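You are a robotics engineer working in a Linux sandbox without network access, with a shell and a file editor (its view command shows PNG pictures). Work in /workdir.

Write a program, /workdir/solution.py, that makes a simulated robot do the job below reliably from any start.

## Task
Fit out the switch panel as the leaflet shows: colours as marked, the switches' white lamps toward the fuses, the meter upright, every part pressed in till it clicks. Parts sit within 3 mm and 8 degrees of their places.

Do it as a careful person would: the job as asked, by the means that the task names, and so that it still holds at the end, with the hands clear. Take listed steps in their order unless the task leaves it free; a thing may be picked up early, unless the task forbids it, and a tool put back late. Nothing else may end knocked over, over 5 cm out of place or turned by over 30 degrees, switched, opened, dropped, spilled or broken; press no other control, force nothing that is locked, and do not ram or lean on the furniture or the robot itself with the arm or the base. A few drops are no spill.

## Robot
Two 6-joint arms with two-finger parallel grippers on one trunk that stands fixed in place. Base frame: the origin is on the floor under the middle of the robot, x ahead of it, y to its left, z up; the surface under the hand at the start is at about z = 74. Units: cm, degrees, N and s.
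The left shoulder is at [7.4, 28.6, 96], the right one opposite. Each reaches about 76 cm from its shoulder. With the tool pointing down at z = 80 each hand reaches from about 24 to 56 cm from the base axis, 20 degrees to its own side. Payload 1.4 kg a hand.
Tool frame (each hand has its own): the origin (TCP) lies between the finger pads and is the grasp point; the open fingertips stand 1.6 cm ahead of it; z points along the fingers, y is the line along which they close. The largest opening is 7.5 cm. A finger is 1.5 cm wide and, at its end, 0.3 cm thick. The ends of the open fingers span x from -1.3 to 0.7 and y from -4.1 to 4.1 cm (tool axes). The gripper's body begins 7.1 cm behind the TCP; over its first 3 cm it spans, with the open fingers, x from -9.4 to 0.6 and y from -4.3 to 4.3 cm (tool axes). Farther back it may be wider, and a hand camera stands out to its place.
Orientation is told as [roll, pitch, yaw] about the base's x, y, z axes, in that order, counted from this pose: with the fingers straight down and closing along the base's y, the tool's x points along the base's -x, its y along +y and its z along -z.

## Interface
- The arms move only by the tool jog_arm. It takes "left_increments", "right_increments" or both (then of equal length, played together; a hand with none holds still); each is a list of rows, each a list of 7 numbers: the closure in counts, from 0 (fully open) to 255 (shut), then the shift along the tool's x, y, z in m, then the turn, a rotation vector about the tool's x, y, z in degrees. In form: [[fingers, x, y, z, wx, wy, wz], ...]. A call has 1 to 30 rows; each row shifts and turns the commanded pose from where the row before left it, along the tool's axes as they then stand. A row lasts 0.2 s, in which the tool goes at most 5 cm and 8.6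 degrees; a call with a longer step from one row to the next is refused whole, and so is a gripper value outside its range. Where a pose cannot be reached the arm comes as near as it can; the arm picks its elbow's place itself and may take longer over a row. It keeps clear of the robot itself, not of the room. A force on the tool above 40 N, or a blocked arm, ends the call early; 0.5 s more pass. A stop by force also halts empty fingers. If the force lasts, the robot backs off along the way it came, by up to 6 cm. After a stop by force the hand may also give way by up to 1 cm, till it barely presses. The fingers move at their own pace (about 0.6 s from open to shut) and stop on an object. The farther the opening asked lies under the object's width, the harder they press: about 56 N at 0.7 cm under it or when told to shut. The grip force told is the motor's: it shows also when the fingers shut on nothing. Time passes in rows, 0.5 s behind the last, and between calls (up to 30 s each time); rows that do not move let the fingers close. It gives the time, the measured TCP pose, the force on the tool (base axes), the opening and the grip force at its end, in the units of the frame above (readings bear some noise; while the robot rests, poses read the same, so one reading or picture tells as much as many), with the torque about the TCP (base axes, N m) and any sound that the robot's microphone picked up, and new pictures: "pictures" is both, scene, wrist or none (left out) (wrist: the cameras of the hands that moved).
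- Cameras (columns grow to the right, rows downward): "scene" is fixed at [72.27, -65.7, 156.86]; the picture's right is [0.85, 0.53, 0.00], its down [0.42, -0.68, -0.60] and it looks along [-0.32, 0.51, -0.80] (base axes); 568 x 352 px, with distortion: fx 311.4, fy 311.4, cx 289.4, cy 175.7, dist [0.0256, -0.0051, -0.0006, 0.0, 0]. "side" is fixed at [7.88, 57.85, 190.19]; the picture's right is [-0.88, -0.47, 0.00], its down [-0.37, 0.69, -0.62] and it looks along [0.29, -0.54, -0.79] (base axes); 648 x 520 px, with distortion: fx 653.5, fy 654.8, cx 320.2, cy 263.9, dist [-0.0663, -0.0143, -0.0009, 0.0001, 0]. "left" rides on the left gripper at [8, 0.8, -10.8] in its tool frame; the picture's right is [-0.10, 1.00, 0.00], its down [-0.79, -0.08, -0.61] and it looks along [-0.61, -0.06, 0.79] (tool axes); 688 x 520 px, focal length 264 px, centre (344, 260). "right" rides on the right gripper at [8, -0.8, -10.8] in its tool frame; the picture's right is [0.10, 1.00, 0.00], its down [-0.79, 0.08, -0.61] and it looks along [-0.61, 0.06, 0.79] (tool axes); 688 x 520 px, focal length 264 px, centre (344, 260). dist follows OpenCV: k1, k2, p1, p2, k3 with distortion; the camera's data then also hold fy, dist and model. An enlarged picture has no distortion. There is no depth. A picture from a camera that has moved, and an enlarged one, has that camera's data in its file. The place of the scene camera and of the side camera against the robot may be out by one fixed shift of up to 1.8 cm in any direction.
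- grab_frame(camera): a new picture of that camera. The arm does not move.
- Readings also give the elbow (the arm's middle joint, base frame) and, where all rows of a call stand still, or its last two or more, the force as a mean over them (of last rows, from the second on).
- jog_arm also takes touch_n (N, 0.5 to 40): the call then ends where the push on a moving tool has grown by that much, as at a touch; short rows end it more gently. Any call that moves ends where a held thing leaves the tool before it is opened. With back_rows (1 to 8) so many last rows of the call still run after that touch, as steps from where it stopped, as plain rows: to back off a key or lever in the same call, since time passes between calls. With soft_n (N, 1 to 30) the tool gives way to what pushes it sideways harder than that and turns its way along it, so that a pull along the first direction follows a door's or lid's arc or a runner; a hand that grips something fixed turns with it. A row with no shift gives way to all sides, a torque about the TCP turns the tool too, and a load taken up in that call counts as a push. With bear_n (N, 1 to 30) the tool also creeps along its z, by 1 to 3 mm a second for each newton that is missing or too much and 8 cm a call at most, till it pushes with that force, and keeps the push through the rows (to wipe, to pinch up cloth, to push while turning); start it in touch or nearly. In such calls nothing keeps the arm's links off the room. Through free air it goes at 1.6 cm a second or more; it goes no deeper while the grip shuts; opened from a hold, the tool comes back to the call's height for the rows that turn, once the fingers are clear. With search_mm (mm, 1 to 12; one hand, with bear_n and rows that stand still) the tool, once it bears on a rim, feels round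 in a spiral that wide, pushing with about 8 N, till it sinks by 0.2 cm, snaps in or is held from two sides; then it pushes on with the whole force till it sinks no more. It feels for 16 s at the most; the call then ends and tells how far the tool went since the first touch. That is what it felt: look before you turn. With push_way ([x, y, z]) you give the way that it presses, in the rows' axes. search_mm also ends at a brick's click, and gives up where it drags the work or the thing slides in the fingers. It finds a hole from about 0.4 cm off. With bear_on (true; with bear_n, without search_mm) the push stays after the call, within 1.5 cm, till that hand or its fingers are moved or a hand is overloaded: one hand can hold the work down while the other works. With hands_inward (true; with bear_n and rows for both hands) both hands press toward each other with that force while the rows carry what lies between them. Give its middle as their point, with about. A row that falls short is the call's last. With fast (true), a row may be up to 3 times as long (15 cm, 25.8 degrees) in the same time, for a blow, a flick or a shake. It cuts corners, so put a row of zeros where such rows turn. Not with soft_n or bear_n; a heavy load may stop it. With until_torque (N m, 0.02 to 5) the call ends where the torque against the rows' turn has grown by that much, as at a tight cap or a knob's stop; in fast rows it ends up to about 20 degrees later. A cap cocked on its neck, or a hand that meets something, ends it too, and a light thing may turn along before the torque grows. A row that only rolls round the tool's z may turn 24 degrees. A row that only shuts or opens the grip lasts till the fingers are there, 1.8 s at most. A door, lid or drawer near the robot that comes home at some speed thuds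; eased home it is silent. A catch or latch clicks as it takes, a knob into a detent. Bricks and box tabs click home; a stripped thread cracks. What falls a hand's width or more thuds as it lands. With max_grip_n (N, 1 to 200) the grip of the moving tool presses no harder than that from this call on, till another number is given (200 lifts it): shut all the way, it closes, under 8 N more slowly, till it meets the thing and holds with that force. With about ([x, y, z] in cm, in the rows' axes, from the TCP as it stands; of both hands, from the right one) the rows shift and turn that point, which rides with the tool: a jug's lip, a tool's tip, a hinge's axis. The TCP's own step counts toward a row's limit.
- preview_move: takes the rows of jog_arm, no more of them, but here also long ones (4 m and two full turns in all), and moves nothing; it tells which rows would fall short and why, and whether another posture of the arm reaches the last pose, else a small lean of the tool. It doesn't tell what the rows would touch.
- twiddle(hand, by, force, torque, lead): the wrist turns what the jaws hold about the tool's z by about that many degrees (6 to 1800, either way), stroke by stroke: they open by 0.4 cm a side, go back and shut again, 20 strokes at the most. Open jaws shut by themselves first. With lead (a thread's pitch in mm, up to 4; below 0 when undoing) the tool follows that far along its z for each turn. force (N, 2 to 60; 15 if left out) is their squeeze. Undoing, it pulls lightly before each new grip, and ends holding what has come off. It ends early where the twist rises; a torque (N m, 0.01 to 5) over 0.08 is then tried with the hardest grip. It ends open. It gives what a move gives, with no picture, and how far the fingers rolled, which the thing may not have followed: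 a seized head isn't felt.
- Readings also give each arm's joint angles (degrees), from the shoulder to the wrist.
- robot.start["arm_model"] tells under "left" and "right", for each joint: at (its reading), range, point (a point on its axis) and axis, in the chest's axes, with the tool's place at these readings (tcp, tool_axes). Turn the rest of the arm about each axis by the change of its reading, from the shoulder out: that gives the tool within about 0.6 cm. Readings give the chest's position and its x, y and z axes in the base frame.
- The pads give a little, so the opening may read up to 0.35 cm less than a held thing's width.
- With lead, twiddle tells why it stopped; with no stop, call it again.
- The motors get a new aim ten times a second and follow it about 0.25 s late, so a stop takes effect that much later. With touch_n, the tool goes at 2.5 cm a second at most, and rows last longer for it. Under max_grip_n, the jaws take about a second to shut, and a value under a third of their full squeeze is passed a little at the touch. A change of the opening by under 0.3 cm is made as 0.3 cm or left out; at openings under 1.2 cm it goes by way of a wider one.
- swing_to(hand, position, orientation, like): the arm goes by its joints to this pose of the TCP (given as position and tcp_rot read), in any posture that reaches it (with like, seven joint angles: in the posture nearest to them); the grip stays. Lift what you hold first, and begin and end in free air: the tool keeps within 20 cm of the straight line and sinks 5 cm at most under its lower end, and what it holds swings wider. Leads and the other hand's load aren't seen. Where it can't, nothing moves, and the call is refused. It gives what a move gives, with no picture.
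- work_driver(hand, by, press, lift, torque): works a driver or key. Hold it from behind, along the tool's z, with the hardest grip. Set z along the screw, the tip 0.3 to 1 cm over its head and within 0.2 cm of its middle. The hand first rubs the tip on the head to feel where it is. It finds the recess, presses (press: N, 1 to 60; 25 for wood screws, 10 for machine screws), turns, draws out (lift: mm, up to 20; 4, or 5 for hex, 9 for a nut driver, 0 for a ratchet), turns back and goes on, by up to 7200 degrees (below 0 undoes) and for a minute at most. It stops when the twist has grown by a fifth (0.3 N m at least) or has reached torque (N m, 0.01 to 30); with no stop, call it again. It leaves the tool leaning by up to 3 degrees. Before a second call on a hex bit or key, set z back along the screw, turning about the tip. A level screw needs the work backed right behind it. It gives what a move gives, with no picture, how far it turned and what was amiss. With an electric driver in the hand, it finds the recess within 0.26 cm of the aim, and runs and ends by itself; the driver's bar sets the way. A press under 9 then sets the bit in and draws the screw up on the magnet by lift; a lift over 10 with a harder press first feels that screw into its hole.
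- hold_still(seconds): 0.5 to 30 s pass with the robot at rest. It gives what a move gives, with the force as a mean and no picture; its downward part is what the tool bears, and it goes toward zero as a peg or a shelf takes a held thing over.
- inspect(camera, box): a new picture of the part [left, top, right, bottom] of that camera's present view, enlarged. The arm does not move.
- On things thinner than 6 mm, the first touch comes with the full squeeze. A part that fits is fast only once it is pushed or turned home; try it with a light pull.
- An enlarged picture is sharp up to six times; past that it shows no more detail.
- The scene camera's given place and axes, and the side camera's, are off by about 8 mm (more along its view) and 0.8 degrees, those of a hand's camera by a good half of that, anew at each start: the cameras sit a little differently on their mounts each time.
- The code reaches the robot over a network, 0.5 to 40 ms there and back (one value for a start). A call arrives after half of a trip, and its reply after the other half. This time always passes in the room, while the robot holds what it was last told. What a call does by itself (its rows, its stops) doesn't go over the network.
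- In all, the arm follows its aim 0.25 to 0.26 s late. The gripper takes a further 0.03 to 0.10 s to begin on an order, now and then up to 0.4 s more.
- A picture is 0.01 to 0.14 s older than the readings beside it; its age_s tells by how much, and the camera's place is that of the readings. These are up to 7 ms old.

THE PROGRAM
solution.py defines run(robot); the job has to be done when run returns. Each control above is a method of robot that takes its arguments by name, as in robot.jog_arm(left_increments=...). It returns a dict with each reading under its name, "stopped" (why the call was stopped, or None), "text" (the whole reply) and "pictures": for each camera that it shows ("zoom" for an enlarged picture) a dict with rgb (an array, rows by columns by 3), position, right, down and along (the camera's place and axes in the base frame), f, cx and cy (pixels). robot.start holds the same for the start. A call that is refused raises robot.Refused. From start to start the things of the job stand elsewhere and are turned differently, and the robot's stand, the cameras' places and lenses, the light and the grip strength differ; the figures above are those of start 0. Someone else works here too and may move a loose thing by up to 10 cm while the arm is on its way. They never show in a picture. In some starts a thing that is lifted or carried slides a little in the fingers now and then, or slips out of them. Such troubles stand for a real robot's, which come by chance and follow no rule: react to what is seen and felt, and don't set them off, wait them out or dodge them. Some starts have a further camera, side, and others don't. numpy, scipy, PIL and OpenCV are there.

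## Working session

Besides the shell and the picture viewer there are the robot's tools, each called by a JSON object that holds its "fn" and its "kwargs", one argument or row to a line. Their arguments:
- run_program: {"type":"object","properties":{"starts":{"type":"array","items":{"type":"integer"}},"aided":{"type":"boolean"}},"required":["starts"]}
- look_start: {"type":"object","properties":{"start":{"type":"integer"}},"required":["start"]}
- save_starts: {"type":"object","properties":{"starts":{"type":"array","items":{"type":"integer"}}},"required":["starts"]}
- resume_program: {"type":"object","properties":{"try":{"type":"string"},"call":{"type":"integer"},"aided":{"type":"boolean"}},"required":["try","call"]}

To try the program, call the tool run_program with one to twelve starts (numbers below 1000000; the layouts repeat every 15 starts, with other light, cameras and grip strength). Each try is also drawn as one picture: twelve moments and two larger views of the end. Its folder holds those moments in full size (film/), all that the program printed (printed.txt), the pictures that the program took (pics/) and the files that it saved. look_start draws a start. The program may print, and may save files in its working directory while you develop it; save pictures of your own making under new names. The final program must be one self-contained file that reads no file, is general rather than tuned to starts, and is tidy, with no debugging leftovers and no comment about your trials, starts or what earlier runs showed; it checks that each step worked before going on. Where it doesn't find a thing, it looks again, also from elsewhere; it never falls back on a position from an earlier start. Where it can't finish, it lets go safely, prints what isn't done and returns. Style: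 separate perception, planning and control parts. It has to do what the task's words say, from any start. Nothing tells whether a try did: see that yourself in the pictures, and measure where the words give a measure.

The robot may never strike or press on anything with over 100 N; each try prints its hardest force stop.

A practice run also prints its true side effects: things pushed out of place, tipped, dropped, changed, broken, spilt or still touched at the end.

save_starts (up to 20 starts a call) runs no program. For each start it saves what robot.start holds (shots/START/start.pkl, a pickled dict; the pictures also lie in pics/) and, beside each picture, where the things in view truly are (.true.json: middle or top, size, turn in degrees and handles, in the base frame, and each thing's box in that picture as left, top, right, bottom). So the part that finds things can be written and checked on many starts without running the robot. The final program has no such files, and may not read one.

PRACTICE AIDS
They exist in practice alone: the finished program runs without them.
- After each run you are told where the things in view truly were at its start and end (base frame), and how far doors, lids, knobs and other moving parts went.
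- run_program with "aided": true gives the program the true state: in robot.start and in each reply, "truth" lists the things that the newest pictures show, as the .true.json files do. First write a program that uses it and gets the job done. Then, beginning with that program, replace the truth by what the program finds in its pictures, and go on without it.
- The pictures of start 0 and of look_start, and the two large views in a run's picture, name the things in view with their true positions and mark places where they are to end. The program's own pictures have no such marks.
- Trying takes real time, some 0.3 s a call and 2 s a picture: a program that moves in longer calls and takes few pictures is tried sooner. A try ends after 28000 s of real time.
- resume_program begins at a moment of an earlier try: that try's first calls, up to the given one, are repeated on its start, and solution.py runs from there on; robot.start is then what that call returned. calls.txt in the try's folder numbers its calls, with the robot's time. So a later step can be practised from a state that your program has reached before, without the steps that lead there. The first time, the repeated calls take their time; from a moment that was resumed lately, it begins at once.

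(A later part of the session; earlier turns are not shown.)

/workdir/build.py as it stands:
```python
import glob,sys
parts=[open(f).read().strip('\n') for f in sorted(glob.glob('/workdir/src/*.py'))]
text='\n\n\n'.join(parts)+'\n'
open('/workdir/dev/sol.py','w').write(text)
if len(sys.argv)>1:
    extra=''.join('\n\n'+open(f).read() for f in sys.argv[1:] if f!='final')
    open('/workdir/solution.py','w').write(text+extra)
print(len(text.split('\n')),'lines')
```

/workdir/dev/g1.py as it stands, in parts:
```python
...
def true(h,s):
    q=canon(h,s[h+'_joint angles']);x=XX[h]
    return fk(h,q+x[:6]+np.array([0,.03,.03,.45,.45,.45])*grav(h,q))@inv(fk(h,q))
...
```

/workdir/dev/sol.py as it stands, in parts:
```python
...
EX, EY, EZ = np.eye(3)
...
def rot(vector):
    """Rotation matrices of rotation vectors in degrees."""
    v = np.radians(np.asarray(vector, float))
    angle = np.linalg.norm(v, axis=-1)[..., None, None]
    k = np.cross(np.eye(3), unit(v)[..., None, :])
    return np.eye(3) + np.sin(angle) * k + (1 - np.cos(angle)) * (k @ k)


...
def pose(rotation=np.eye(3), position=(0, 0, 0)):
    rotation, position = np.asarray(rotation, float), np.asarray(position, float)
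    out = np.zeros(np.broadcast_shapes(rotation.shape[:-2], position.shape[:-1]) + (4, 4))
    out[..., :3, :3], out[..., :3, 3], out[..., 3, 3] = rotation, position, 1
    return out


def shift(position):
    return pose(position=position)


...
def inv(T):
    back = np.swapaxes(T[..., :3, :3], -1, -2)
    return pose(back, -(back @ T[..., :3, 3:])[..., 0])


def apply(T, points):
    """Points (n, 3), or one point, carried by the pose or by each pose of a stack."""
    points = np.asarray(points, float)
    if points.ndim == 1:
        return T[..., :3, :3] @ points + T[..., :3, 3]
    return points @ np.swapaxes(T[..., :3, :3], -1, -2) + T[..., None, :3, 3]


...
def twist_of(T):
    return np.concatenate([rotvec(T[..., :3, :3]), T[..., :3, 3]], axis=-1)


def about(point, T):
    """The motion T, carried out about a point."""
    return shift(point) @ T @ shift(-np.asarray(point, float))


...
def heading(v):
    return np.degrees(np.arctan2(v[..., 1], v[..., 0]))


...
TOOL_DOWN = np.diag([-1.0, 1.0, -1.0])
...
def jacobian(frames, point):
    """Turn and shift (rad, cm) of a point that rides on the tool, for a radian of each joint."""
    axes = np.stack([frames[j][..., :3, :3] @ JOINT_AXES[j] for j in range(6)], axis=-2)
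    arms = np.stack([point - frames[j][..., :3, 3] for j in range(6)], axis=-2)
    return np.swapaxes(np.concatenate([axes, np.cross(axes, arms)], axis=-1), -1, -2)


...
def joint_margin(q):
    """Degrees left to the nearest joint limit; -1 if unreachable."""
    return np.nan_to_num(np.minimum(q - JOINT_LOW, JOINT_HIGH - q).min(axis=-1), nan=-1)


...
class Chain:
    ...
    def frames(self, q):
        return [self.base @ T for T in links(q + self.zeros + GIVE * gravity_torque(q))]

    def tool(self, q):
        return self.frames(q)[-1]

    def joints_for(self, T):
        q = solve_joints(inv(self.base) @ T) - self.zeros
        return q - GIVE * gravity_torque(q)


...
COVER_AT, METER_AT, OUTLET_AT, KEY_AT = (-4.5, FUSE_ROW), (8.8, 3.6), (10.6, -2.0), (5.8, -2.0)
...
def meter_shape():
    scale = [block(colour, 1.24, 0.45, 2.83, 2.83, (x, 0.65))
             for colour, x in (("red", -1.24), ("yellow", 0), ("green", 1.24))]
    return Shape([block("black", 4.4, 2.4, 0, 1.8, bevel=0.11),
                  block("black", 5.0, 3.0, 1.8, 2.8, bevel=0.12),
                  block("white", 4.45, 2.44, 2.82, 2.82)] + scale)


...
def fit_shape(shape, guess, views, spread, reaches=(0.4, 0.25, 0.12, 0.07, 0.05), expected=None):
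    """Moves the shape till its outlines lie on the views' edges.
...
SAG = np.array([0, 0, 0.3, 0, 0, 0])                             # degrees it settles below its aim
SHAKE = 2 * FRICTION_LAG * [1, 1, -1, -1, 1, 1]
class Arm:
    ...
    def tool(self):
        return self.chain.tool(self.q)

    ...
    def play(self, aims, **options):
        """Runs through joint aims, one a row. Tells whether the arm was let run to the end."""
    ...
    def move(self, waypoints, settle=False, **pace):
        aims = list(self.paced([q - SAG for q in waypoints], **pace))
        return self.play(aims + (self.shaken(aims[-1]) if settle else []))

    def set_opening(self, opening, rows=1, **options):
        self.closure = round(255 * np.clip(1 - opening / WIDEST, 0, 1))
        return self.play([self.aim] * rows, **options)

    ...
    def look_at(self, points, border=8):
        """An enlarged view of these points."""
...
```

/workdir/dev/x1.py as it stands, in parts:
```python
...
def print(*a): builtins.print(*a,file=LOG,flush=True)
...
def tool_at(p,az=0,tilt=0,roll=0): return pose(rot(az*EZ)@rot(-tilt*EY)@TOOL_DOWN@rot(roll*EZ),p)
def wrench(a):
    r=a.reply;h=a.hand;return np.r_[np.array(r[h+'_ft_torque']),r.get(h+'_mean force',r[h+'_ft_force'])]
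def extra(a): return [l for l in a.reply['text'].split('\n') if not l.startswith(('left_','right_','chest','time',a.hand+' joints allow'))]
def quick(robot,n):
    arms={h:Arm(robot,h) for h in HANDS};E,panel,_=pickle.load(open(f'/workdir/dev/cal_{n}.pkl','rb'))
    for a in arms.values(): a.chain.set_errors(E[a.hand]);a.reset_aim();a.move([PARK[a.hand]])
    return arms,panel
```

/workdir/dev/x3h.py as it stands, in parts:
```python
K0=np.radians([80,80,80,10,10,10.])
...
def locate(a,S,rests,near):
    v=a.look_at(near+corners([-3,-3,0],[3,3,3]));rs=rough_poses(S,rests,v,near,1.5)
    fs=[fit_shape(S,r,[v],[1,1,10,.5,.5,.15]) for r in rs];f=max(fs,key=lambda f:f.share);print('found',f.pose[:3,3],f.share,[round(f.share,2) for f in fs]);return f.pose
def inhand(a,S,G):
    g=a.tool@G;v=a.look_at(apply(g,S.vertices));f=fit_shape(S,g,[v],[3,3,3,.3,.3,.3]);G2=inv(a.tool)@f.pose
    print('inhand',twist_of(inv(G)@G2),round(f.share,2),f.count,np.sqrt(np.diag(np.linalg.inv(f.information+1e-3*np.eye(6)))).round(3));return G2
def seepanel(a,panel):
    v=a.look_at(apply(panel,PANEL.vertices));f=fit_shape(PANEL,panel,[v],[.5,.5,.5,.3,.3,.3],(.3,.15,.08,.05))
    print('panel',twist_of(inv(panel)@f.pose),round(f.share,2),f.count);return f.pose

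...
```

```bash
cd /workdir && cat >> dev/x3h.py <<'E'
GV=np.array([0.01,.033,.033,.35,.4,.4])
def aim_for(a,P,G,F,at=None):
    q=a.chain.joints_for(P@inv(G));J=jacobian(a.chain.frames(q),P[:3,3] if at is None else at)[3:]/100
    return q+J.T@np.array(F,float)*(1/K0+GV)-SAG
def loaded(a,G,F):
    p=(a.tool@G)[:3,3];J=jacobian(a.chain.frames(a.q),p)[3:]/100
    return a.chain.tool(a.q-GV*(J.T@np.array(F,float)))@G
def dith(aims,amp):
    amp=np.broadcast_to(amp,len(aims));return [q+(-1)**i*m*SHAKE for i,(q,m) in enumerate(zip(aims,amp))]
def seq(*parts):
    out=[]
    for q0,q1,n,m0,m1 in parts: out+=list(zip(np.linspace(q0,q1,n+1)[1:],np.linspace(m0,m1,n+1)[1:]))
    return dith([o[0] for o in out],[o[1] for o in out])
E
cat > dev/x5.py <<'E'
def run(robot):
    arms,panel=quick(robot,0);a=arms['right'];c=a.chain;S=meter_shape();AT=METER_AT
    T=tool_at([36.2,-38.8,82],-20,15);a.move([c.joints_for(shift(8*EZ)@T),c.joints_for(T)],settle=True)
    P=locate(a,S,[np.eye(4)],np.array([36.2,-38.8,74]));print(heading(P[:3,0]))
    # grasp along the long sides (closing along part x)
    best=None
    for s in(1,-1):
      for tilt in(-15,15):
        Tl=P@pose(rot(s*90*EZ)@rot(-tilt*EY)@TOOL_DOWN);Tl=shift(P[:3,3]+1.9*EZ-apply(Tl,[0,0,1.5]))@Tl
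        G=inv(Tl)@P;hole=panel@shift([*AT,0]);m=min(joint_margin(c.joints_for(Tl)),joint_margin(c.joints_for(hole@inv(G))));print(s,tilt,m)
        if best is None or m>best[0]: best=(m,Tl)
    if best[0]<3:
     for s in(0,180):
      for tilt in(-10,0,10):
        Tl=P@pose(rot(s*EZ)@rot(-tilt*EY)@TOOL_DOWN);Tl=shift(P[:3,3]+1.9*EZ-apply(Tl,[0,0,1.5]))@Tl
        G=inv(Tl)@P;hole=panel@shift([*AT,0]);m=min(joint_margin(c.joints_for(Tl)),joint_margin(c.joints_for(hole@inv(G))));print(s,tilt,m)
        if m>best[0]: best=(m,Tl)
    T=best[1];a.move([c.joints_for(shift(6*EZ)@T)]);a.move([c.joints_for(T)],settle=True,step=1)
    a.set_opening(0,rows=3);print('open',a.opening)
    G=inv(a.tool)@P;a.move([c.joints_for(shift(10*EZ)@T)],settle=True,step=1.5);G=inhand(a,S,G)
    a.move([c.joints_for(shift(6*EZ)@hole@inv(G)),c.joints_for(shift(.8*EZ)@hole@inv(G))],settle=True,step=2)
    panel=seepanel(a,panel);G=inhand(a,S,G);hole=panel@shift([*AT,0]);print('q',a.q)
    rel=lambda F=(0,0,0):twist_of(inv(hole)@loaded(a,G,F))
    Z=[0,0,0];up=lambda h:a.move([c.joints_for(shift(h*EZ)@hole@inv(G))],settle=True,step=1)
    for amp in(.8,.5):
      for off in([0,0],[0,0],[.1,0],[0,-.1],[-.1,0],[0,.1]):
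        H=hole@shift([*off,0]);q0=aim_for(a,shift(.3*EZ)@H,G,Z);a.move([q0+SAG],settle=True);F=[0,0,-3]
        q1=aim_for(a,H,G,F);a.play(seq((q0,q0,1,amp,amp),(q0,q1,10,amp,amp),(q1,q1,8,amp,amp),(q1,q1,8,amp,0)))
        print('A',amp,off,rel(F),wrench(a)[3:],extra(a));up(.8)
    for off in([0,0],[.15,.15],[-.15,-.15],[.15,-.15],[-.15,.15]):
        u=np.array([1,-1,0.]);tl=np.cross(EZ,u)*4;corner=u*[2.2,1.2,0]
        H=hole@shift([*off,0]);H0=H@shift(-.25*u)@about(corner,pose(rot(tl)));H1=H@shift(.1*u-.2*EZ)@about(corner,pose(rot(tl)));amp=.6
        q0=aim_for(a,shift(.3*EZ)@H0,G,Z);a.move([q0+SAG],settle=True);F=np.array([0,0,-2.]);F1=F+panel[:3,:3]@u*3
        q1=aim_for(a,shift(-.15*EZ)@H0,G,F);a.play(seq((q0,q1,8,amp,amp),(q1,q1,4,amp,0)));print('B',off,rel(F))
        q2=aim_for(a,H1,G,F1);a.play(seq((q1,q2,10,amp,amp),(q2,q2,6,amp,0)));print('  ',rel(F1))
        F=np.array([0,0,-3.]);q3=aim_for(a,shift(-.5*EZ)@hole,G,F);a.play(seq((q2,q3,10,amp,amp),(q3,q3,6,amp,0)));print('  ',rel(F),wrench(a)[3:],extra(a))
        if off!=[-.15,.15]: up(.8);G=inhand(a,S,G)
    for f in(5,8,11,14,17,20,24,28):
        F=[0,0,-f];q=aim_for(a,shift((rel(F)[5]-.1)*EZ)@hole,G,F);a.play(seq((a.aim,q,4,.3,.3),(q,q,3,.3,0)));print(f,rel(F),wrench(a)[3:],extra(a))
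    a.play(seq((a.aim,aim_for(a,shift(rel(F)[5]*EZ)@hole,G,Z),5,0,0)));inhand(a,S,G);a.set_opening(a.opening+1.5,rows=3);a.move([c.joints_for(shift(8*EZ)@a.tool)],settle=True)
    p2=seepanel(a,panel);g=p2@shift([*AT,-1.8]);v=a.look_at(apply(g,S.vertices));f=fit_shape(S,g,[v],[1,1,1,.03,.03,.5]);print('seated',twist_of(inv(g)@f.pose),f.share)
E
python3 build.py dev/x1.py dev/x3h.py dev/x5.py
```

```text
1070 lines
```

{"fn": "run_program", "kwargs": {
  "starts": [0]
}}

```text
start 0: the program ran to its end; ended at 299 s after 93 calls; force stops 0; side effects: none; picture: runs/016_start0/film.png
truly, at the start (base frame, cm): yellow panel switch middle [40.3, 19.5, 75.2], turned -166.0 degrees; orange panel fuse middle [60.8, -14.7, 74.2], turned 112.0 degrees; blue panel switch middle [34.3, -2.0, 75.2], turned 66.0 degrees; red panel fuse middle [66.6, -45.4, 74.2], turned 127.0 degrees; green panel switch middle [49.9, 25.4, 75.2], turned 95.0 degrees; blue panel fuse middle [47.5, -31.6, 74.2], turned 180.0 degrees; red panel switch middle [63.3, 0.7, 75.2], turned -47.0 degrees; yellow panel fuse middle [29.2, -27.2, 74.2], turned -131.0 degrees; volt meter middle [36.2, -38.8, 75.4], turned 109.0 degrees; round power outlet middle [46.8, -46.1, 75.5], turned -113.0 degrees; master key middle [53.5, -32.0, 74.9], turned -1.0 degrees; fuse cover middle [65.6, 18.2, 75.2], turned -97.0 degrees; switch panel middle [48.5, -10.0, 76.4], turned -90.0 degrees; fuse block middle [57.5, -36.2, 74.8], turned -90.0 degrees
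truly, at the end (base frame, cm): yellow panel switch middle [40.3, 19.5, 75.2], turned -166.0 degrees; orange panel fuse middle [60.8, -14.7, 74.2], turned 112.0 degrees; blue panel switch middle [34.3, -2.0, 75.2], turned 66.0 degrees; red panel fuse middle [66.6, -45.4, 74.2], turned 127.0 degrees; green panel switch middle [49.9, 25.4, 75.2], turned 95.0 degrees; blue panel fuse middle [47.5, -31.6, 74.2], turned 180.0 degrees; red panel switch middle [63.3, 0.7, 75.2], turned -47.0 degrees; yellow panel fuse middle [29.2, -27.2, 74.2], turned -131.0 degrees; volt meter middle [50.9, -19.6, 77.5], turned -92.0 degrees; round power outlet middle [46.8, -46.1, 75.5], turned -113.0 degrees; master key middle [53.5, -32.0, 74.9], turned -1.0 degrees; fuse cover middle [65.6, 18.2, 75.2], turned -97.0 degrees; switch panel middle [47.6, -10.7, 76.4], turned -92.0 degrees; fuse block middle [57.5, -36.2, 74.8], turned -90.0 degrees; panel leaflet middle [80.9, -11.7, 87.3], turned -93.0 degrees
```

```bash
cd /workdir && cat $(ls -d runs/* | tail -1)/log.txt
```

```text
found [ 35.64 -38.67  73.97] 0.9617021276595744 [np.float64(0.96), np.float64(0.74), np.float64(0.27), np.float64(0.06)]
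109.33049494309155
1 -15 -14.424980610771854
1 15 -27.017490213281945
-1 -15 -46.48541067991988
-1 15 -49.84350347606389
0 -10 4.1297350980295136
0 0 -1.227672142840916
0 10 -6.959916527865914
180 -10 18.69803423470576
180 0 25.2585516431553
180 10 30.216659618737026
open 2.91
inhand [ 0.03  0.52  0.18 -0.09 -0.22 -0.05] 1.0 200 [0.2  0.28 0.15 0.01 0.02 0.03]
panel [-0.07  0.04  0.04  0.02 -0.01 -0.06] 0.76 425
inhand [-0.54  0.3  -0.17 -0.07 -0.03 -0.05] 0.91 198 [0.21 0.32 0.14 0.01 0.04 0.03]
q [ 15.51  51.86  64.71  60.18  -8.6  -75.4 ]
A 0.8 [0, 0] [-1.01 -0.03 -0.18  0.05 -0.46 -0.13] [-3.6 -1.3  0.9] []
A 0.8 [0, 0] [-0.49  0.23 -0.03 -0.14 -0.06 -0.88] [ 1.2  0.5 -0.9] []
A 0.8 [0.1, 0] [-0.62  0.6  -0.03 -0.1  -0.07 -0.89] [-0.4  0.1 -0.3] []
A 0.8 [0, -0.1] [-0.87  0.34 -0.   -0.03 -0.5  -0.13] [2.1 0.3 4.5] []
A 0.8 [-0.1, 0] [-1.04  0.27  0.03 -0.13 -0.5  -0.14] [-2.5 -0.1  1.6] []
A 0.8 [0, 0.1] [-0.71  0.28 -0.22 -0.08 -0.12 -0.93] [0.8 0.3 0.7] []
A 0.5 [0, 0] [-0.65  0.27  0.01 -0.21 -0.32 -0.16] [-2.  -1.9  3.2] []
A 0.5 [0, 0] [-0.29  0.38  0.28 -0.16 -0.12 -0.83] [ 2.4  1.2 -0.3] []
A 0.5 [0.1, 0] [-0.29  0.05 -0.02  0.14 -0.21 -0.15] [2.7 1.1 3.3] []
A 0.5 [0, -0.1] [-0.26  0.38  0.16 -0.05 -0.15 -0.64] [2.7 0.5 0.2] []
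A 0.5 [-0.1, 0] [-0.4   0.23  0.22 -0.14 -0.21 -0.86] [-1.8 -0.7 -0.7] []
A 0.5 [0, 0.1] [-0.5   0.31 -0.21 -0.06 -0.18 -0.9 ] [-1.5  0.3  0.6] []
B [0, 0] [ 3.91  4.2   0.01 -0.15  0.07 -0.05]
   [ 3.42  4.08 -0.74  0.24 -0.48 -0.55]
   [-1.14  0.41 -1.21  0.09 -0.75 -0.96] [-0.1  0.   0.4] []
inhand [ 0.15 -0.25 -0.07  0.01  0.01  0.01] 0.85 199 [0.22 0.32 0.14 0.01 0.03 0.03]
B [0.15, 0.15] [ 3.64  4.12  0.12 -0.11 -0.07  0.01]
   [ 2.55  4.15 -0.71  0.44 -0.79 -0.29]
   [-1.45  0.12 -1.53  0.26 -1.03 -0.94] [-3.5  0.2  1. ] []
inhand [ 0.05 -0.22 -0.02  0.01  0.    0.  ] 0.86 199 [0.21 0.32 0.14 0.01 0.03 0.03]
B [-0.15, -0.15] [ 3.4   4.3   0.1  -0.41 -0.4  -0.01]
   [ 2.75  3.27 -0.87  0.57 -0.96 -0.27]
   [-1.82  0.11 -1.69  0.39 -1.11 -0.94] [-3.  -1.1  1.7] []
inhand [ 0.08 -0.21  0.03  0.02  0.    0.01] 0.89 199 [0.21 0.32 0.14 0.01 0.03 0.03]
B [0.15, -0.15] [ 3.71  4.27  0.08 -0.03 -0.23  0.02]
   [ 2.83  3.45 -1.05  0.66 -1.04 -0.34]
   [-2.    0.24 -1.74  0.42 -1.13 -0.97] [-2.1 -1.1  1.9] []
inhand [ 0.01 -0.38 -0.01  0.01 -0.   -0.  ] 0.91 199 [0.2  0.32 0.14 0.01 0.04 0.03]
B [-0.15, 0.15] [ 3.52  3.89 -0.03 -0.31 -0.16 -0.01]
   [ 2.27  2.94 -1.2   0.68 -1.06 -0.67]
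   [-1.91 -0.21 -1.74  0.5  -1.28 -0.95] [-3.4 -2.1  1.3] []
5 [-1.84 -0.23 -1.72  0.49 -1.24 -0.99] [-2.3 -0.6  5.3] []
8 [-1.92 -0.15 -1.8   0.52 -1.25 -1.04] [-0.8  0.3  8.1] []
11 [-1.91 -0.16 -1.83  0.47 -1.28 -1.14] [-2.9 -1.3 10.9] []
14 [-1.96 -0.19 -1.84  0.49 -1.27 -1.16] [-3.2 -1.  13.7] []
17 [-1.96 -0.18 -1.78  0.43 -1.28 -1.26] [-4.4 -1.1 16.6] []
20 [-2.1  -0.23 -1.8   0.44 -1.27 -1.28] [ 0.1 -0.6 20.6] []
24 [-2.35 -0.22 -1.83  0.47 -1.38 -1.93] [ 0.6  0.3 22.2] []
28 [-2.71 -0.42 -1.8   0.52 -1.59 -2.28] [-2.2 -0.5 28.3] []
inhand [-0.01 -0.24 -0.04  0.   -0.   -0.  ] 0.85 199 [0.21 0.49 0.15 0.01 0.04 0.04]
panel [-1.09  0.22  0.45  0.48  0.03 -0.14] 0.26 559
seated [-0.58  0.71 -0.69 -0.01 -0.   -0.21] 0.10087719298245613
```

```bash
cd /workdir && python3 - <<'E'
s=open('dev/x5.py').read()
i=s.index('    for amp in(.8,.5):')
open('dev/x6.py','w').write(s[:i]+'''    offs=([0,0],[.15,.15],[-.15,-.15],[.15,-.15],[-.15,.15])
    def again():
        nonlocal panel,hole,G
        up(.8);panel=seepanel(a,panel);hole=panel@shift([*AT,0])
    for (tilt,amp,fl,fd) in((4,.5,.7,2),(4,.35,1,2),(4,.5,0,2),(2.5,.5,.7,2)):
      print('=====',tilt,amp,fl,fd)
      for off in offs:
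        u=np.array([1,-1,0.]);tl=np.cross(EZ,u)*tilt;corner=u*[2.2,1.2,0];R=about(corner,pose(rot(tl)))
        H=hole@shift([*off,0]);H0=H@shift(-.25*u)@R;H1=H@shift(.15*u-.25*EZ)@R
        q0=aim_for(a,shift(.2*EZ)@H0,G,Z);a.move([q0+SAG],settle=True);F=np.array([0,0,-fd]);F1=F+panel[:3,:3]@u*fl
        q1=aim_for(a,shift(-.15*EZ)@H0,G,F*.5);q2=aim_for(a,H1,G,F1);a.play(seq((q0,q1,8,amp,amp),(q1,q2,12,amp,amp),(q2,q2,8,amp,0)));r1=rel(F1)
        now=loaded(a,G,F1)@inv(R);now=pose(hole[:3,:3],now[:3,3])@shift(.03*u-.3*EZ)
        F=np.array([0,0,-2.5]);q3=aim_for(a,now,G,F);a.play(seq((q2,q3,10,amp,amp),(q3,q3,6,amp,0)));print('B',off,r1,rel(F),extra(a))
        again()
    for k in range(8):
        H=hole;q0=aim_for(a,shift(.3*EZ)@H,G,Z);a.move([q0+SAG],settle=True);F=[0,0,-3];amp=.4
        q1=aim_for(a,H,G,F);a.play(seq((q0,q0,1,amp,amp),(q0,q1,10,amp,amp),(q1,q1,8,amp,amp),(q1,q1,8,amp,0)));print('A',rel(F))
        if rel(F)[5]<-.5: break
        again()
    hole=pose(hole[:3,:3],[*loaded(a,G,F)[:2,3],hole[2,3]])
    for f in(5,10,15,18,20,22,24,26,28,30,33):
        F=[0,0,-f];q=aim_for(a,shift(max(rel(F)[5]-.1,-1.8)*EZ)@hole,G,F);a.play(seq((a.aim,q,4,0,0),(q,q,3,0,0)));print(f,rel(F),wrench(a)[3:],[l for l in a.reply['text'].split('\\n') if not l.startswith(('left_','chest','right_j','right_el','right_pos','right_tcp'))],[k for k in a.reply if not k.startswith(('left','right'))])
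    a.play(seq((a.aim,aim_for(a,shift(-1.8*EZ)@hole,G,Z),5,0,0)));inhand(a,S,G);a.set_opening(a.opening+1.5,rows=3);a.move([c.joints_for(shift(8*EZ)@a.tool)],settle=True)
    p2=seepanel(a,panel);g=p2@shift([*AT,-1.8]);v=a.look_at(apply(g,S.vertices));f=fit_shape(S,g,[v],[1,1,1,.03,.03,.5]);print('seated',twist_of(inv(g)@f.pose),f.share)
''')
E
python3 build.py dev/x1.py dev/x3h.py dev/x6.py
```

```text
1070 lines
```

{"fn": "run_program", "kwargs": {
  "starts": [0]
}}

```text
start 0: the program ran to its end; ended at 514 s after 164 calls; force stops 0; side effects: none; picture: runs/017_start0/film.png
truly, at the start (base frame, cm): yellow panel switch middle [40.3, 19.5, 75.2], turned -166.0 degrees; orange panel fuse middle [60.8, -14.7, 74.2], turned 112.0 degrees; blue panel switch middle [34.3, -2.0, 75.2], turned 66.0 degrees; red panel fuse middle [66.6, -45.4, 74.2], turned 127.0 degrees; green panel switch middle [49.9, 25.4, 75.2], turned 95.0 degrees; blue panel fuse middle [47.5, -31.6, 74.2], turned 180.0 degrees; red panel switch middle [63.3, 0.7, 75.2], turned -47.0 degrees; yellow panel fuse middle [29.2, -27.2, 74.2], turned -131.0 degrees; volt meter middle [36.2, -38.8, 75.4], turned 109.0 degrees; round power outlet middle [46.8, -46.1, 75.5], turned -113.0 degrees; master key middle [53.5, -32.0, 74.9], turned -1.0 degrees; fuse cover middle [65.6, 18.2, 75.2], turned -97.0 degrees; switch panel middle [48.5, -10.0, 76.4], turned -90.0 degrees; fuse block middle [57.5, -36.2, 74.8], turned -90.0 degrees
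truly, at the end (base frame, cm): yellow panel switch middle [40.3, 19.5, 75.2], turned -166.0 degrees; orange panel fuse middle [60.8, -14.7, 74.2], turned 112.0 degrees; blue panel switch middle [34.3, -2.0, 75.2], turned 66.0 degrees; red panel fuse middle [66.6, -45.4, 74.2], turned 127.0 degrees; green panel switch middle [49.9, 25.4, 75.2], turned 95.0 degrees; blue panel fuse middle [47.5, -31.6, 74.2], turned 180.0 degrees; red panel switch middle [63.3, 0.7, 75.2], turned -47.0 degrees; yellow panel fuse middle [29.2, -27.2, 74.2], turned -131.0 degrees; volt meter middle [65.3, -11.1, 75.4], turned -24.0 degrees; round power outlet middle [46.8, -46.1, 75.5], turned -113.0 degrees; master key middle [53.5, -32.0, 74.9], turned -1.0 degrees; fuse cover middle [65.6, 18.2, 75.2], turned -97.0 degrees; switch panel middle [48.2, -10.1, 76.4], turned -91.0 degrees; panel leaflet middle [80.9, -11.7, 87.3], turned -93.0 degrees; fuse block middle [57.5, -36.2, 74.8], turned -90.0 degrees
```

```bash
cd /workdir && tail -n +13 $(ls -d runs/* | tail -1)/log.txt | cut -c1-420
```

```text
open 2.9
inhand [ 0.67  0.31 -0.1  -0.08 -0.05 -0.04] 1.0 199 [0.2  0.29 0.15 0.01 0.02 0.03]
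panel [-0.   -0.01  0.01 -0.04 -0.   -0.05] 0.76 432
inhand [-0.42  0.3  -0.1  -0.07 -0.03 -0.05] 0.91 199 [0.21 0.33 0.14 0.01 0.04 0.03]
q [ 15.46  52.23  64.09  61.07  -8.89 -75.71]
===== 4 0.5 0.7 2
B [0, 0] [ 3.91  3.9   0.3   0.1  -0.13  0.02] [-0.09  0.42 -0.12  0.1  -0.25 -0.19] []
panel [ 0.03  0.    0.07 -0.03 -0.01  0.02] 0.76 427
B [0.15, 0.15] [ 3.53  4.21  0.03  0.06  0.   -0.53] [ 0.16  0.71 -0.19 -0.07 -0.08 -1.03] []
panel [-0.04  0.07 -0.19  0.1  -0.   -0.01] 0.77 431
B [-0.15, -0.15] [ 4.29  3.78 -0.08 -0.08 -0.05 -0.47] [ 0.15  0.72 -0.12 -0.18 -0.08 -1.03] []
panel [-0.09 -0.02 -0.08 -0.07 -0.12 -0.03] 0.76 429
B [0.15, -0.15] [ 3.08  3.23 -0.25  0.65 -0.63  0.01] [-0.15  0.52 -0.15  0.67 -0.89 -0.15] []
panel [ 0.06 -0.04 -0.17  0.1   0.09  0.01] 0.77 430
B [-0.15, 0.15] [ 3.53  3.76 -0.03 -0.08 -0.04 -0.58] [ 0.02  0.64  0.01 -0.23 -0.1  -1.05] []
panel [ 0.02  0.02 -0.06 -0.03 -0.05 -0.  ] 0.76 428
===== 4 0.35 1 2
B [0, 0] [ 3.97  3.87  0.16  0.02 -0.04 -0.07] [-0.05  0.43 -0.18  0.08 -0.14 -0.24] []
panel [ 0.06 -0.04  0.03 -0.   -0.02  0.01] 0.77 433
B [0.15, 0.15] [ 3.65  4.02  0.07  0.01  0.01 -0.44] [-0.17  0.97 -0.08 -0.2  -0.1  -1.1 ] []
panel [-0.1  -0.   -0.15  0.03 -0.03  0.  ] 0.76 427
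B [-0.15, -0.15] [ 4.1   3.55  0.01 -0.06 -0.02 -0.62] [ 0.04  0.59  0.04 -0.25 -0.03 -1.11] []
panel [ 0.05  0.08 -0.07 -0.02  0.02 -0.  ] 0.77 429
B [0.15, -0.15] [ 4.28  3.7   0.28  0.08 -0.09 -0.07] [ 0.09  0.33 -0.1   0.04 -0.15 -0.25] []
panel [ 0.04  0.06  0.14 -0.11 -0.03  0.05] 0.76 429
B [-0.15, 0.15] [ 3.63  3.19  0.2   0.04 -0.01 -0.31] [-0.02  0.44 -0.18 -0.07 -0.   -1.05] []
panel [-0.02 -0.08 -0.17  0.11  0.02 -0.03] 0.76 431
===== 4 0.5 0 2
B [0, 0] [ 4.02  3.85  0.27 -0.06  0.04 -0.46] [ 0.01  0.34 -0.1  -0.21 -0.04 -1.07] []
panel [ 0.01 -0.07 -0.12  0.08  0.01 -0.02] 0.77 435
B [0.15, 0.15] [ 3.77  4.16  0.39 -0.17  0.04 -0.69] [-0.09  0.28  0.01 -0.33 -0.07 -1.08] []
panel [ 0.05  0.04 -0.11  0.02  0.04 -0.01] 0.77 434
B [-0.15, -0.15] [ 4.27  4.21  0.18 -0.43 -0.06 -0.19] [-0.16 -0.06 -0.06 -0.44 -0.14 -1.01] []
panel [-0.08  0.05  0.03 -0.07 -0.09  0.02] 0.76 432
B [0.15, -0.15] [ 4.53  3.97  0.35 -0.13  0.03 -0.54] [-0.25  0.36 -0.16 -0.29 -0.08 -1.08] []
panel [ 0.02 -0.01 -0.07 -0.01 -0.02 -0.01] 0.78 435
B [-0.15, 0.15] [ 3.7   3.9   0.4  -0.48  0.02 -0.21] [-0.16 -0.72  0.01 -0.34 -0.07 -1.06] []
panel [ 0.01  0.04 -0.09  0.06  0.03  0.02] 0.78 432
===== 2.5 0.5 0.7 2
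B [0, 0] [ 2.36  2.01 -0.05 -0.05 -0.11 -0.6 ] [ 0.35  0.1   0.   -0.28 -0.15 -1.09] []
panel [-0.01 -0.09  0.07 -0.1  -0.09 -0.03] 0.77 431
B [0.15, 0.15] [ 2.42  1.93  0.25  0.05 -0.01 -0.45] [-0.06  0.15 -0.12 -0.15 -0.09 -1.07] []
panel [ 0.01  0.08 -0.36  0.14  0.05  0.04] 0.78 436
B [-0.15, -0.15] [ 1.2   1.64  0.05 -0.12 -0.81 -0.17] [-0.34  0.04  0.02 -0.27 -1.08 -0.24] []
panel [ 0.01 -0.01  0.12 -0.09 -0.03 -0.03] 0.77 432
B [0.15, -0.15] [ 1.01  1.6  -0.    0.3  -1.04 -0.14] [-0.03  0.03  0.09  0.1  -1.25 -0.22] []
panel [-0.   -0.02 -0.07  0.06  0.02 -0.  ] 0.77 434
B [-0.15, 0.15] [ 2.33  1.86  0.31 -0.09 -0.05 -0.23] [-0.06  0.14  0.05 -0.3  -0.16 -0.98] []
panel [ 0.09  0.01 -0.07  0.   -0.01  0.05] 0.77 433
A [-0.73 -0.15  0.11 -0.28 -0.41 -0.27]
panel [-0.04 -0.05 -0.05  0.01  0.02 -0.05] 0.77 436
A [-0.7   0.02  0.22 -0.37 -0.44 -0.24]
panel [-0.06  0.01  0.13 -0.04 -0.07 -0.02] 0.77 434
A [-0.56  0.01  0.14 -0.35 -0.42 -0.2 ]
panel [ 0.04  0.07  0.04 -0.07  0.    0.05] 0.8 430
A [-0.69  0.12  0.1  -0.42 -0.49 -0.25]
panel [-0.02 -0.03 -0.02  0.03  0.01 -0.03] 0.8 432
A [-0.75  0.12 -0.01 -0.49 -0.55 -0.2 ]
panel [-0.    0.    0.01 -0.03 -0.03 -0.01] 0.82 418
A [-0.99 -0.15 -0.07 -0.39 -0.66 -0.23]
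panel [ 0.05 -0.03 -0.07  0.04  0.04  0.02] 0.85 410
A [-0.8   0.05  0.15 -0.55 -0.6  -0.18]
panel [-0.03  0.   -0.06  0.    0.03 -0.01] 0.85 415
A [-0.82  0.03  0.1  -0.59 -0.74 -0.22]
panel [-0.1   0.08  0.01  0.03 -0.02 -0.01] 0.85 413
5 [-1.61 -0.43  0.22 -0.14 -0.91 -0.04] [ 1.5  -0.09  0.58] ['time: 488.2', 'right_ft_force: [0.6, 0.8, 0.3]', 'right_mean force: [1.5, -0.09, 0.58]', 'right_ft_torque: [-0.05, 0.0, 0.02]', 'right_opening: 2.9', 'right_finger_force: 55.4', "right joints allow a turn about the tool's z of: [200.0, -40.0]"] ['stopped', 'text', 'time', 'chest position', 'chest axes', 'pictures']
10 [-1.63 -0.34  0.24 -0.17 -0.98 -0.2 ] [ 0.63 -1.04 10.82] ['time: 490.2', 'right_ft_force: [1.3, -0.5, 10.8]', 'right_mean force: [0.63, -1.04, 10.82]', 'right_ft_torque: [0.2, -0.02, -0.01]', 'right_opening: 2.9', 'right_finger_force: 55.6', "right joints allow a turn about the tool's z of: [200.0, -40.0]"] ['stopped', 'text', 'time', 'chest position', 'chest axes', 'pictures']
15 [-1.37 -0.27 -0.04 -0.17 -1.   -0.25] [-2.22 -1.19 14.58] ['time: 492.1', 'right_ft_force: [-1.9, -2.7, 15.1]', 'right_mean force: [-2.22, -1.19, 14.58]', 'right_ft_torque: [0.22, -0.09, 0.02]', 'right_opening: 2.9', 'right_finger_force: 56.6', "right joints allow a turn about the tool's z of: [200.0, -40.0]"] ['stopped', 'text', 'time', 'chest position', 'chest axes', 'pictures']
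18 [-1.34 -0.26 -0.03 -0.18 -0.98 -0.27] [ 0.5  -0.87 18.74] ['time: 494.0', 'right_ft_force: [0.0, -0.5, 18.1]', 'right_mean force: [0.5, -0.87, 18.74]', 'right_ft_torque: [0.33, -0.09, -0.03]', 'right_opening: 2.9', 'right_finger_force: 56.0', "right joints allow a turn about the tool's z of: [200.0, -40.0]"] ['stopped', 'text', 'time', 'chest position', 'chest axes', 'pictures']
20 [-1.45 -0.21 -0.17 -0.18 -1.03 -0.27] [ 1.04 -0.74 21.23] ['time: 495.9', 'right_ft_force: [0.2, -0.6, 20.4]', 'right_mean force: [1.04, -0.74, 21.23]', 'right_ft_torque: [0.4, -0.14, -0.02]', 'right_opening: 2.9', 'right_finger_force: 56.0', "right joints allow a turn about the tool's z of: [200.0, -40.0]"] ['stopped', 'text', 'time', 'chest position', 'chest axes', 'pictures']
22 [-1.46 -0.22 -0.16 -0.17 -1.05 -0.29] [-0.21 -1.11 22.34] ['time: 497.9', 'right_ft_force: [0.6, -1.8, 22.4]', 'right_mean force: [-0.21, -1.11, 22.34]', 'right_ft_torque: [0.4, -0.11, 0.03]', 'right_opening: 2.9', 'right_finger_force: 56.2', "right joints allow a turn about the tool's z of: [200.0, -40.0]"] ['stopped', 'text', 'time', 'chest position', 'chest axes', 'pictures']
24 [-1.64 -0.3  -0.11 -0.17 -1.16 -0.38] [-0.27 -1.74 23.9 ] ['time: 499.8', 'right_ft_force: [0.2, -0.9, 24.1]', 'right_mean force: [-0.27, -1.74, 23.9]', 'right_ft_torque: [0.44, -0.18, 0.03]', 'right_opening: 2.9', 'right_finger_force: 55.9', "right joints allow a turn about the tool's z of: [200.0, -40.0]"] ['stopped', 'text', 'time', 'chest position', 'chest axes', 'pictures']
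26 [-1.77 -0.36 -0.13 -0.13 -1.23 -0.44] [-1.   -1.81 25.86] ['time: 501.7', 'right_ft_force: [-1.5, -1.9, 25.0]', 'right_mean force: [-1.0, -1.81, 25.86]', 'right_ft_torque: [0.5, -0.19, 0.01]', 'right_opening: 2.9', 'right_finger_force: 55.9', "right joints allow a turn about the tool's z of: [200.0, -40.0]"] ['stopped', 'text', 'time', 'chest position', 'chest axes', 'pictures']
28 [-2.   -0.34 -0.15 -0.12 -1.3  -0.59] [-1.19 -1.71 27.53] ['time: 503.6', 'right_ft_force: [-0.1, -0.9, 26.7]', 'right_mean force: [-1.19, -1.71, 27.53]', 'right_ft_torque: [0.45, -0.2, -0.03]', 'right_opening: 2.9', 'right_finger_force: 55.6', "right joints allow a turn about the tool's z of: [200.0, -40.0]"] ['stopped', 'text', 'time', 'chest position', 'chest axes', 'pictures']
30 [-2.3  -0.54 -0.12 -0.08 -1.41 -0.89] [ 0.41 -0.95 30.28] ['time: 505.6', 'right_ft_force: [0.4, -1.1, 29.6]', 'right_mean force: [0.41, -0.95, 30.28]', 'right_ft_torque: [0.27, -0.12, 0.02]', 'right_opening: 2.9', 'right_finger_force: 55.6', "right joints allow a turn about the tool's z of: [200.0, -40.0]"] ['stopped', 'text', 'time', 'chest position', 'chest axes', 'pictures']
33 [-0.97 -0.66 -0.3   0.03 -0.95  0.18] [ 4.13  0.82 33.64] ['time: 507.2', 'right_ft_force: [0.4, 0.2, 1.3]', 'right_mean force: [4.13, 0.82, 33.64]', 'right_ft_torque: [-0.04, 0.01, 0.01]', 'right_opening: 2.9', 'right_finger_force: 56.5', "right joints allow a turn about the tool's z of: [200.0, -40.0]", 'stops so far: 1', 'stopped in row 6 (right hand): the arm was blocked; the commanded pose is now the measured
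inhand [0.36 0.73 0.05 0.02 0.02 0.12] 0.96 197 [0.2  0.35 0.15 0.01 0.03 0.03]
panel [ 0.11 -0.2  -0.06  0.07 -0.    0.02] 0.9 668
seated [-0. -0.  0.  0.  0.  0.] 0.0
```

```bash
cd /workdir
python3 - <<'E'
import json,glob
import numpy as np
for s in (9,0,4):
    d={}
    for f in glob.glob(f'/workdir/shots/{s}/pics/*.true.json'):
        for t in json.load(open(f))['things']: d[t['name']]=t
    for n in ('master key','fuse block','panel leaflet'): print(s,{k:v for k,v in d.get(n,{}).items() if k!='box'})
E
tail -3 runs/017_start0/log.txt | head -1 | cut -c300-900
```

```text
9 {'name': 'master key', 'centre': [52.1, -47.2, 75.1], 'size': [3.0, 2.0, 3.8], 'yaw': 37.0, 'tilt': 76, 'foot_top_z': [73.0, 77.1]}
9 {'name': 'fuse block', 'centre': [55.9, -45.4, 74.8], 'size': [19.0, 5.0, 1.7], 'yaw': -82.0, 'tilt': 0, 'foot_top_z': [74.0, 75.7]}
9 {}
0 {'name': 'master key', 'centre': [53.5, -32.0, 74.9], 'size': [3.0, 2.0, 3.8], 'yaw': -1.0, 'tilt': 109, 'foot_top_z': [73.4, 76.5]}
0 {'name': 'fuse block', 'centre': [57.5, -36.2, 74.8], 'size': [19.0, 5.0, 1.7], 'yaw': -90.0, 'tilt': 0, 'foot_top_z': [74.0, 75.7]}
0 {}
4 {'name': 'master key', 'centre': [61.8, -39.7, 74.9], 'size': [3.0, 2.0, 3.8], 'yaw': -40.0, 'tilt': 109, 'foot_top_z': [73.4, 76.5]}
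4 {}
4 {}
```

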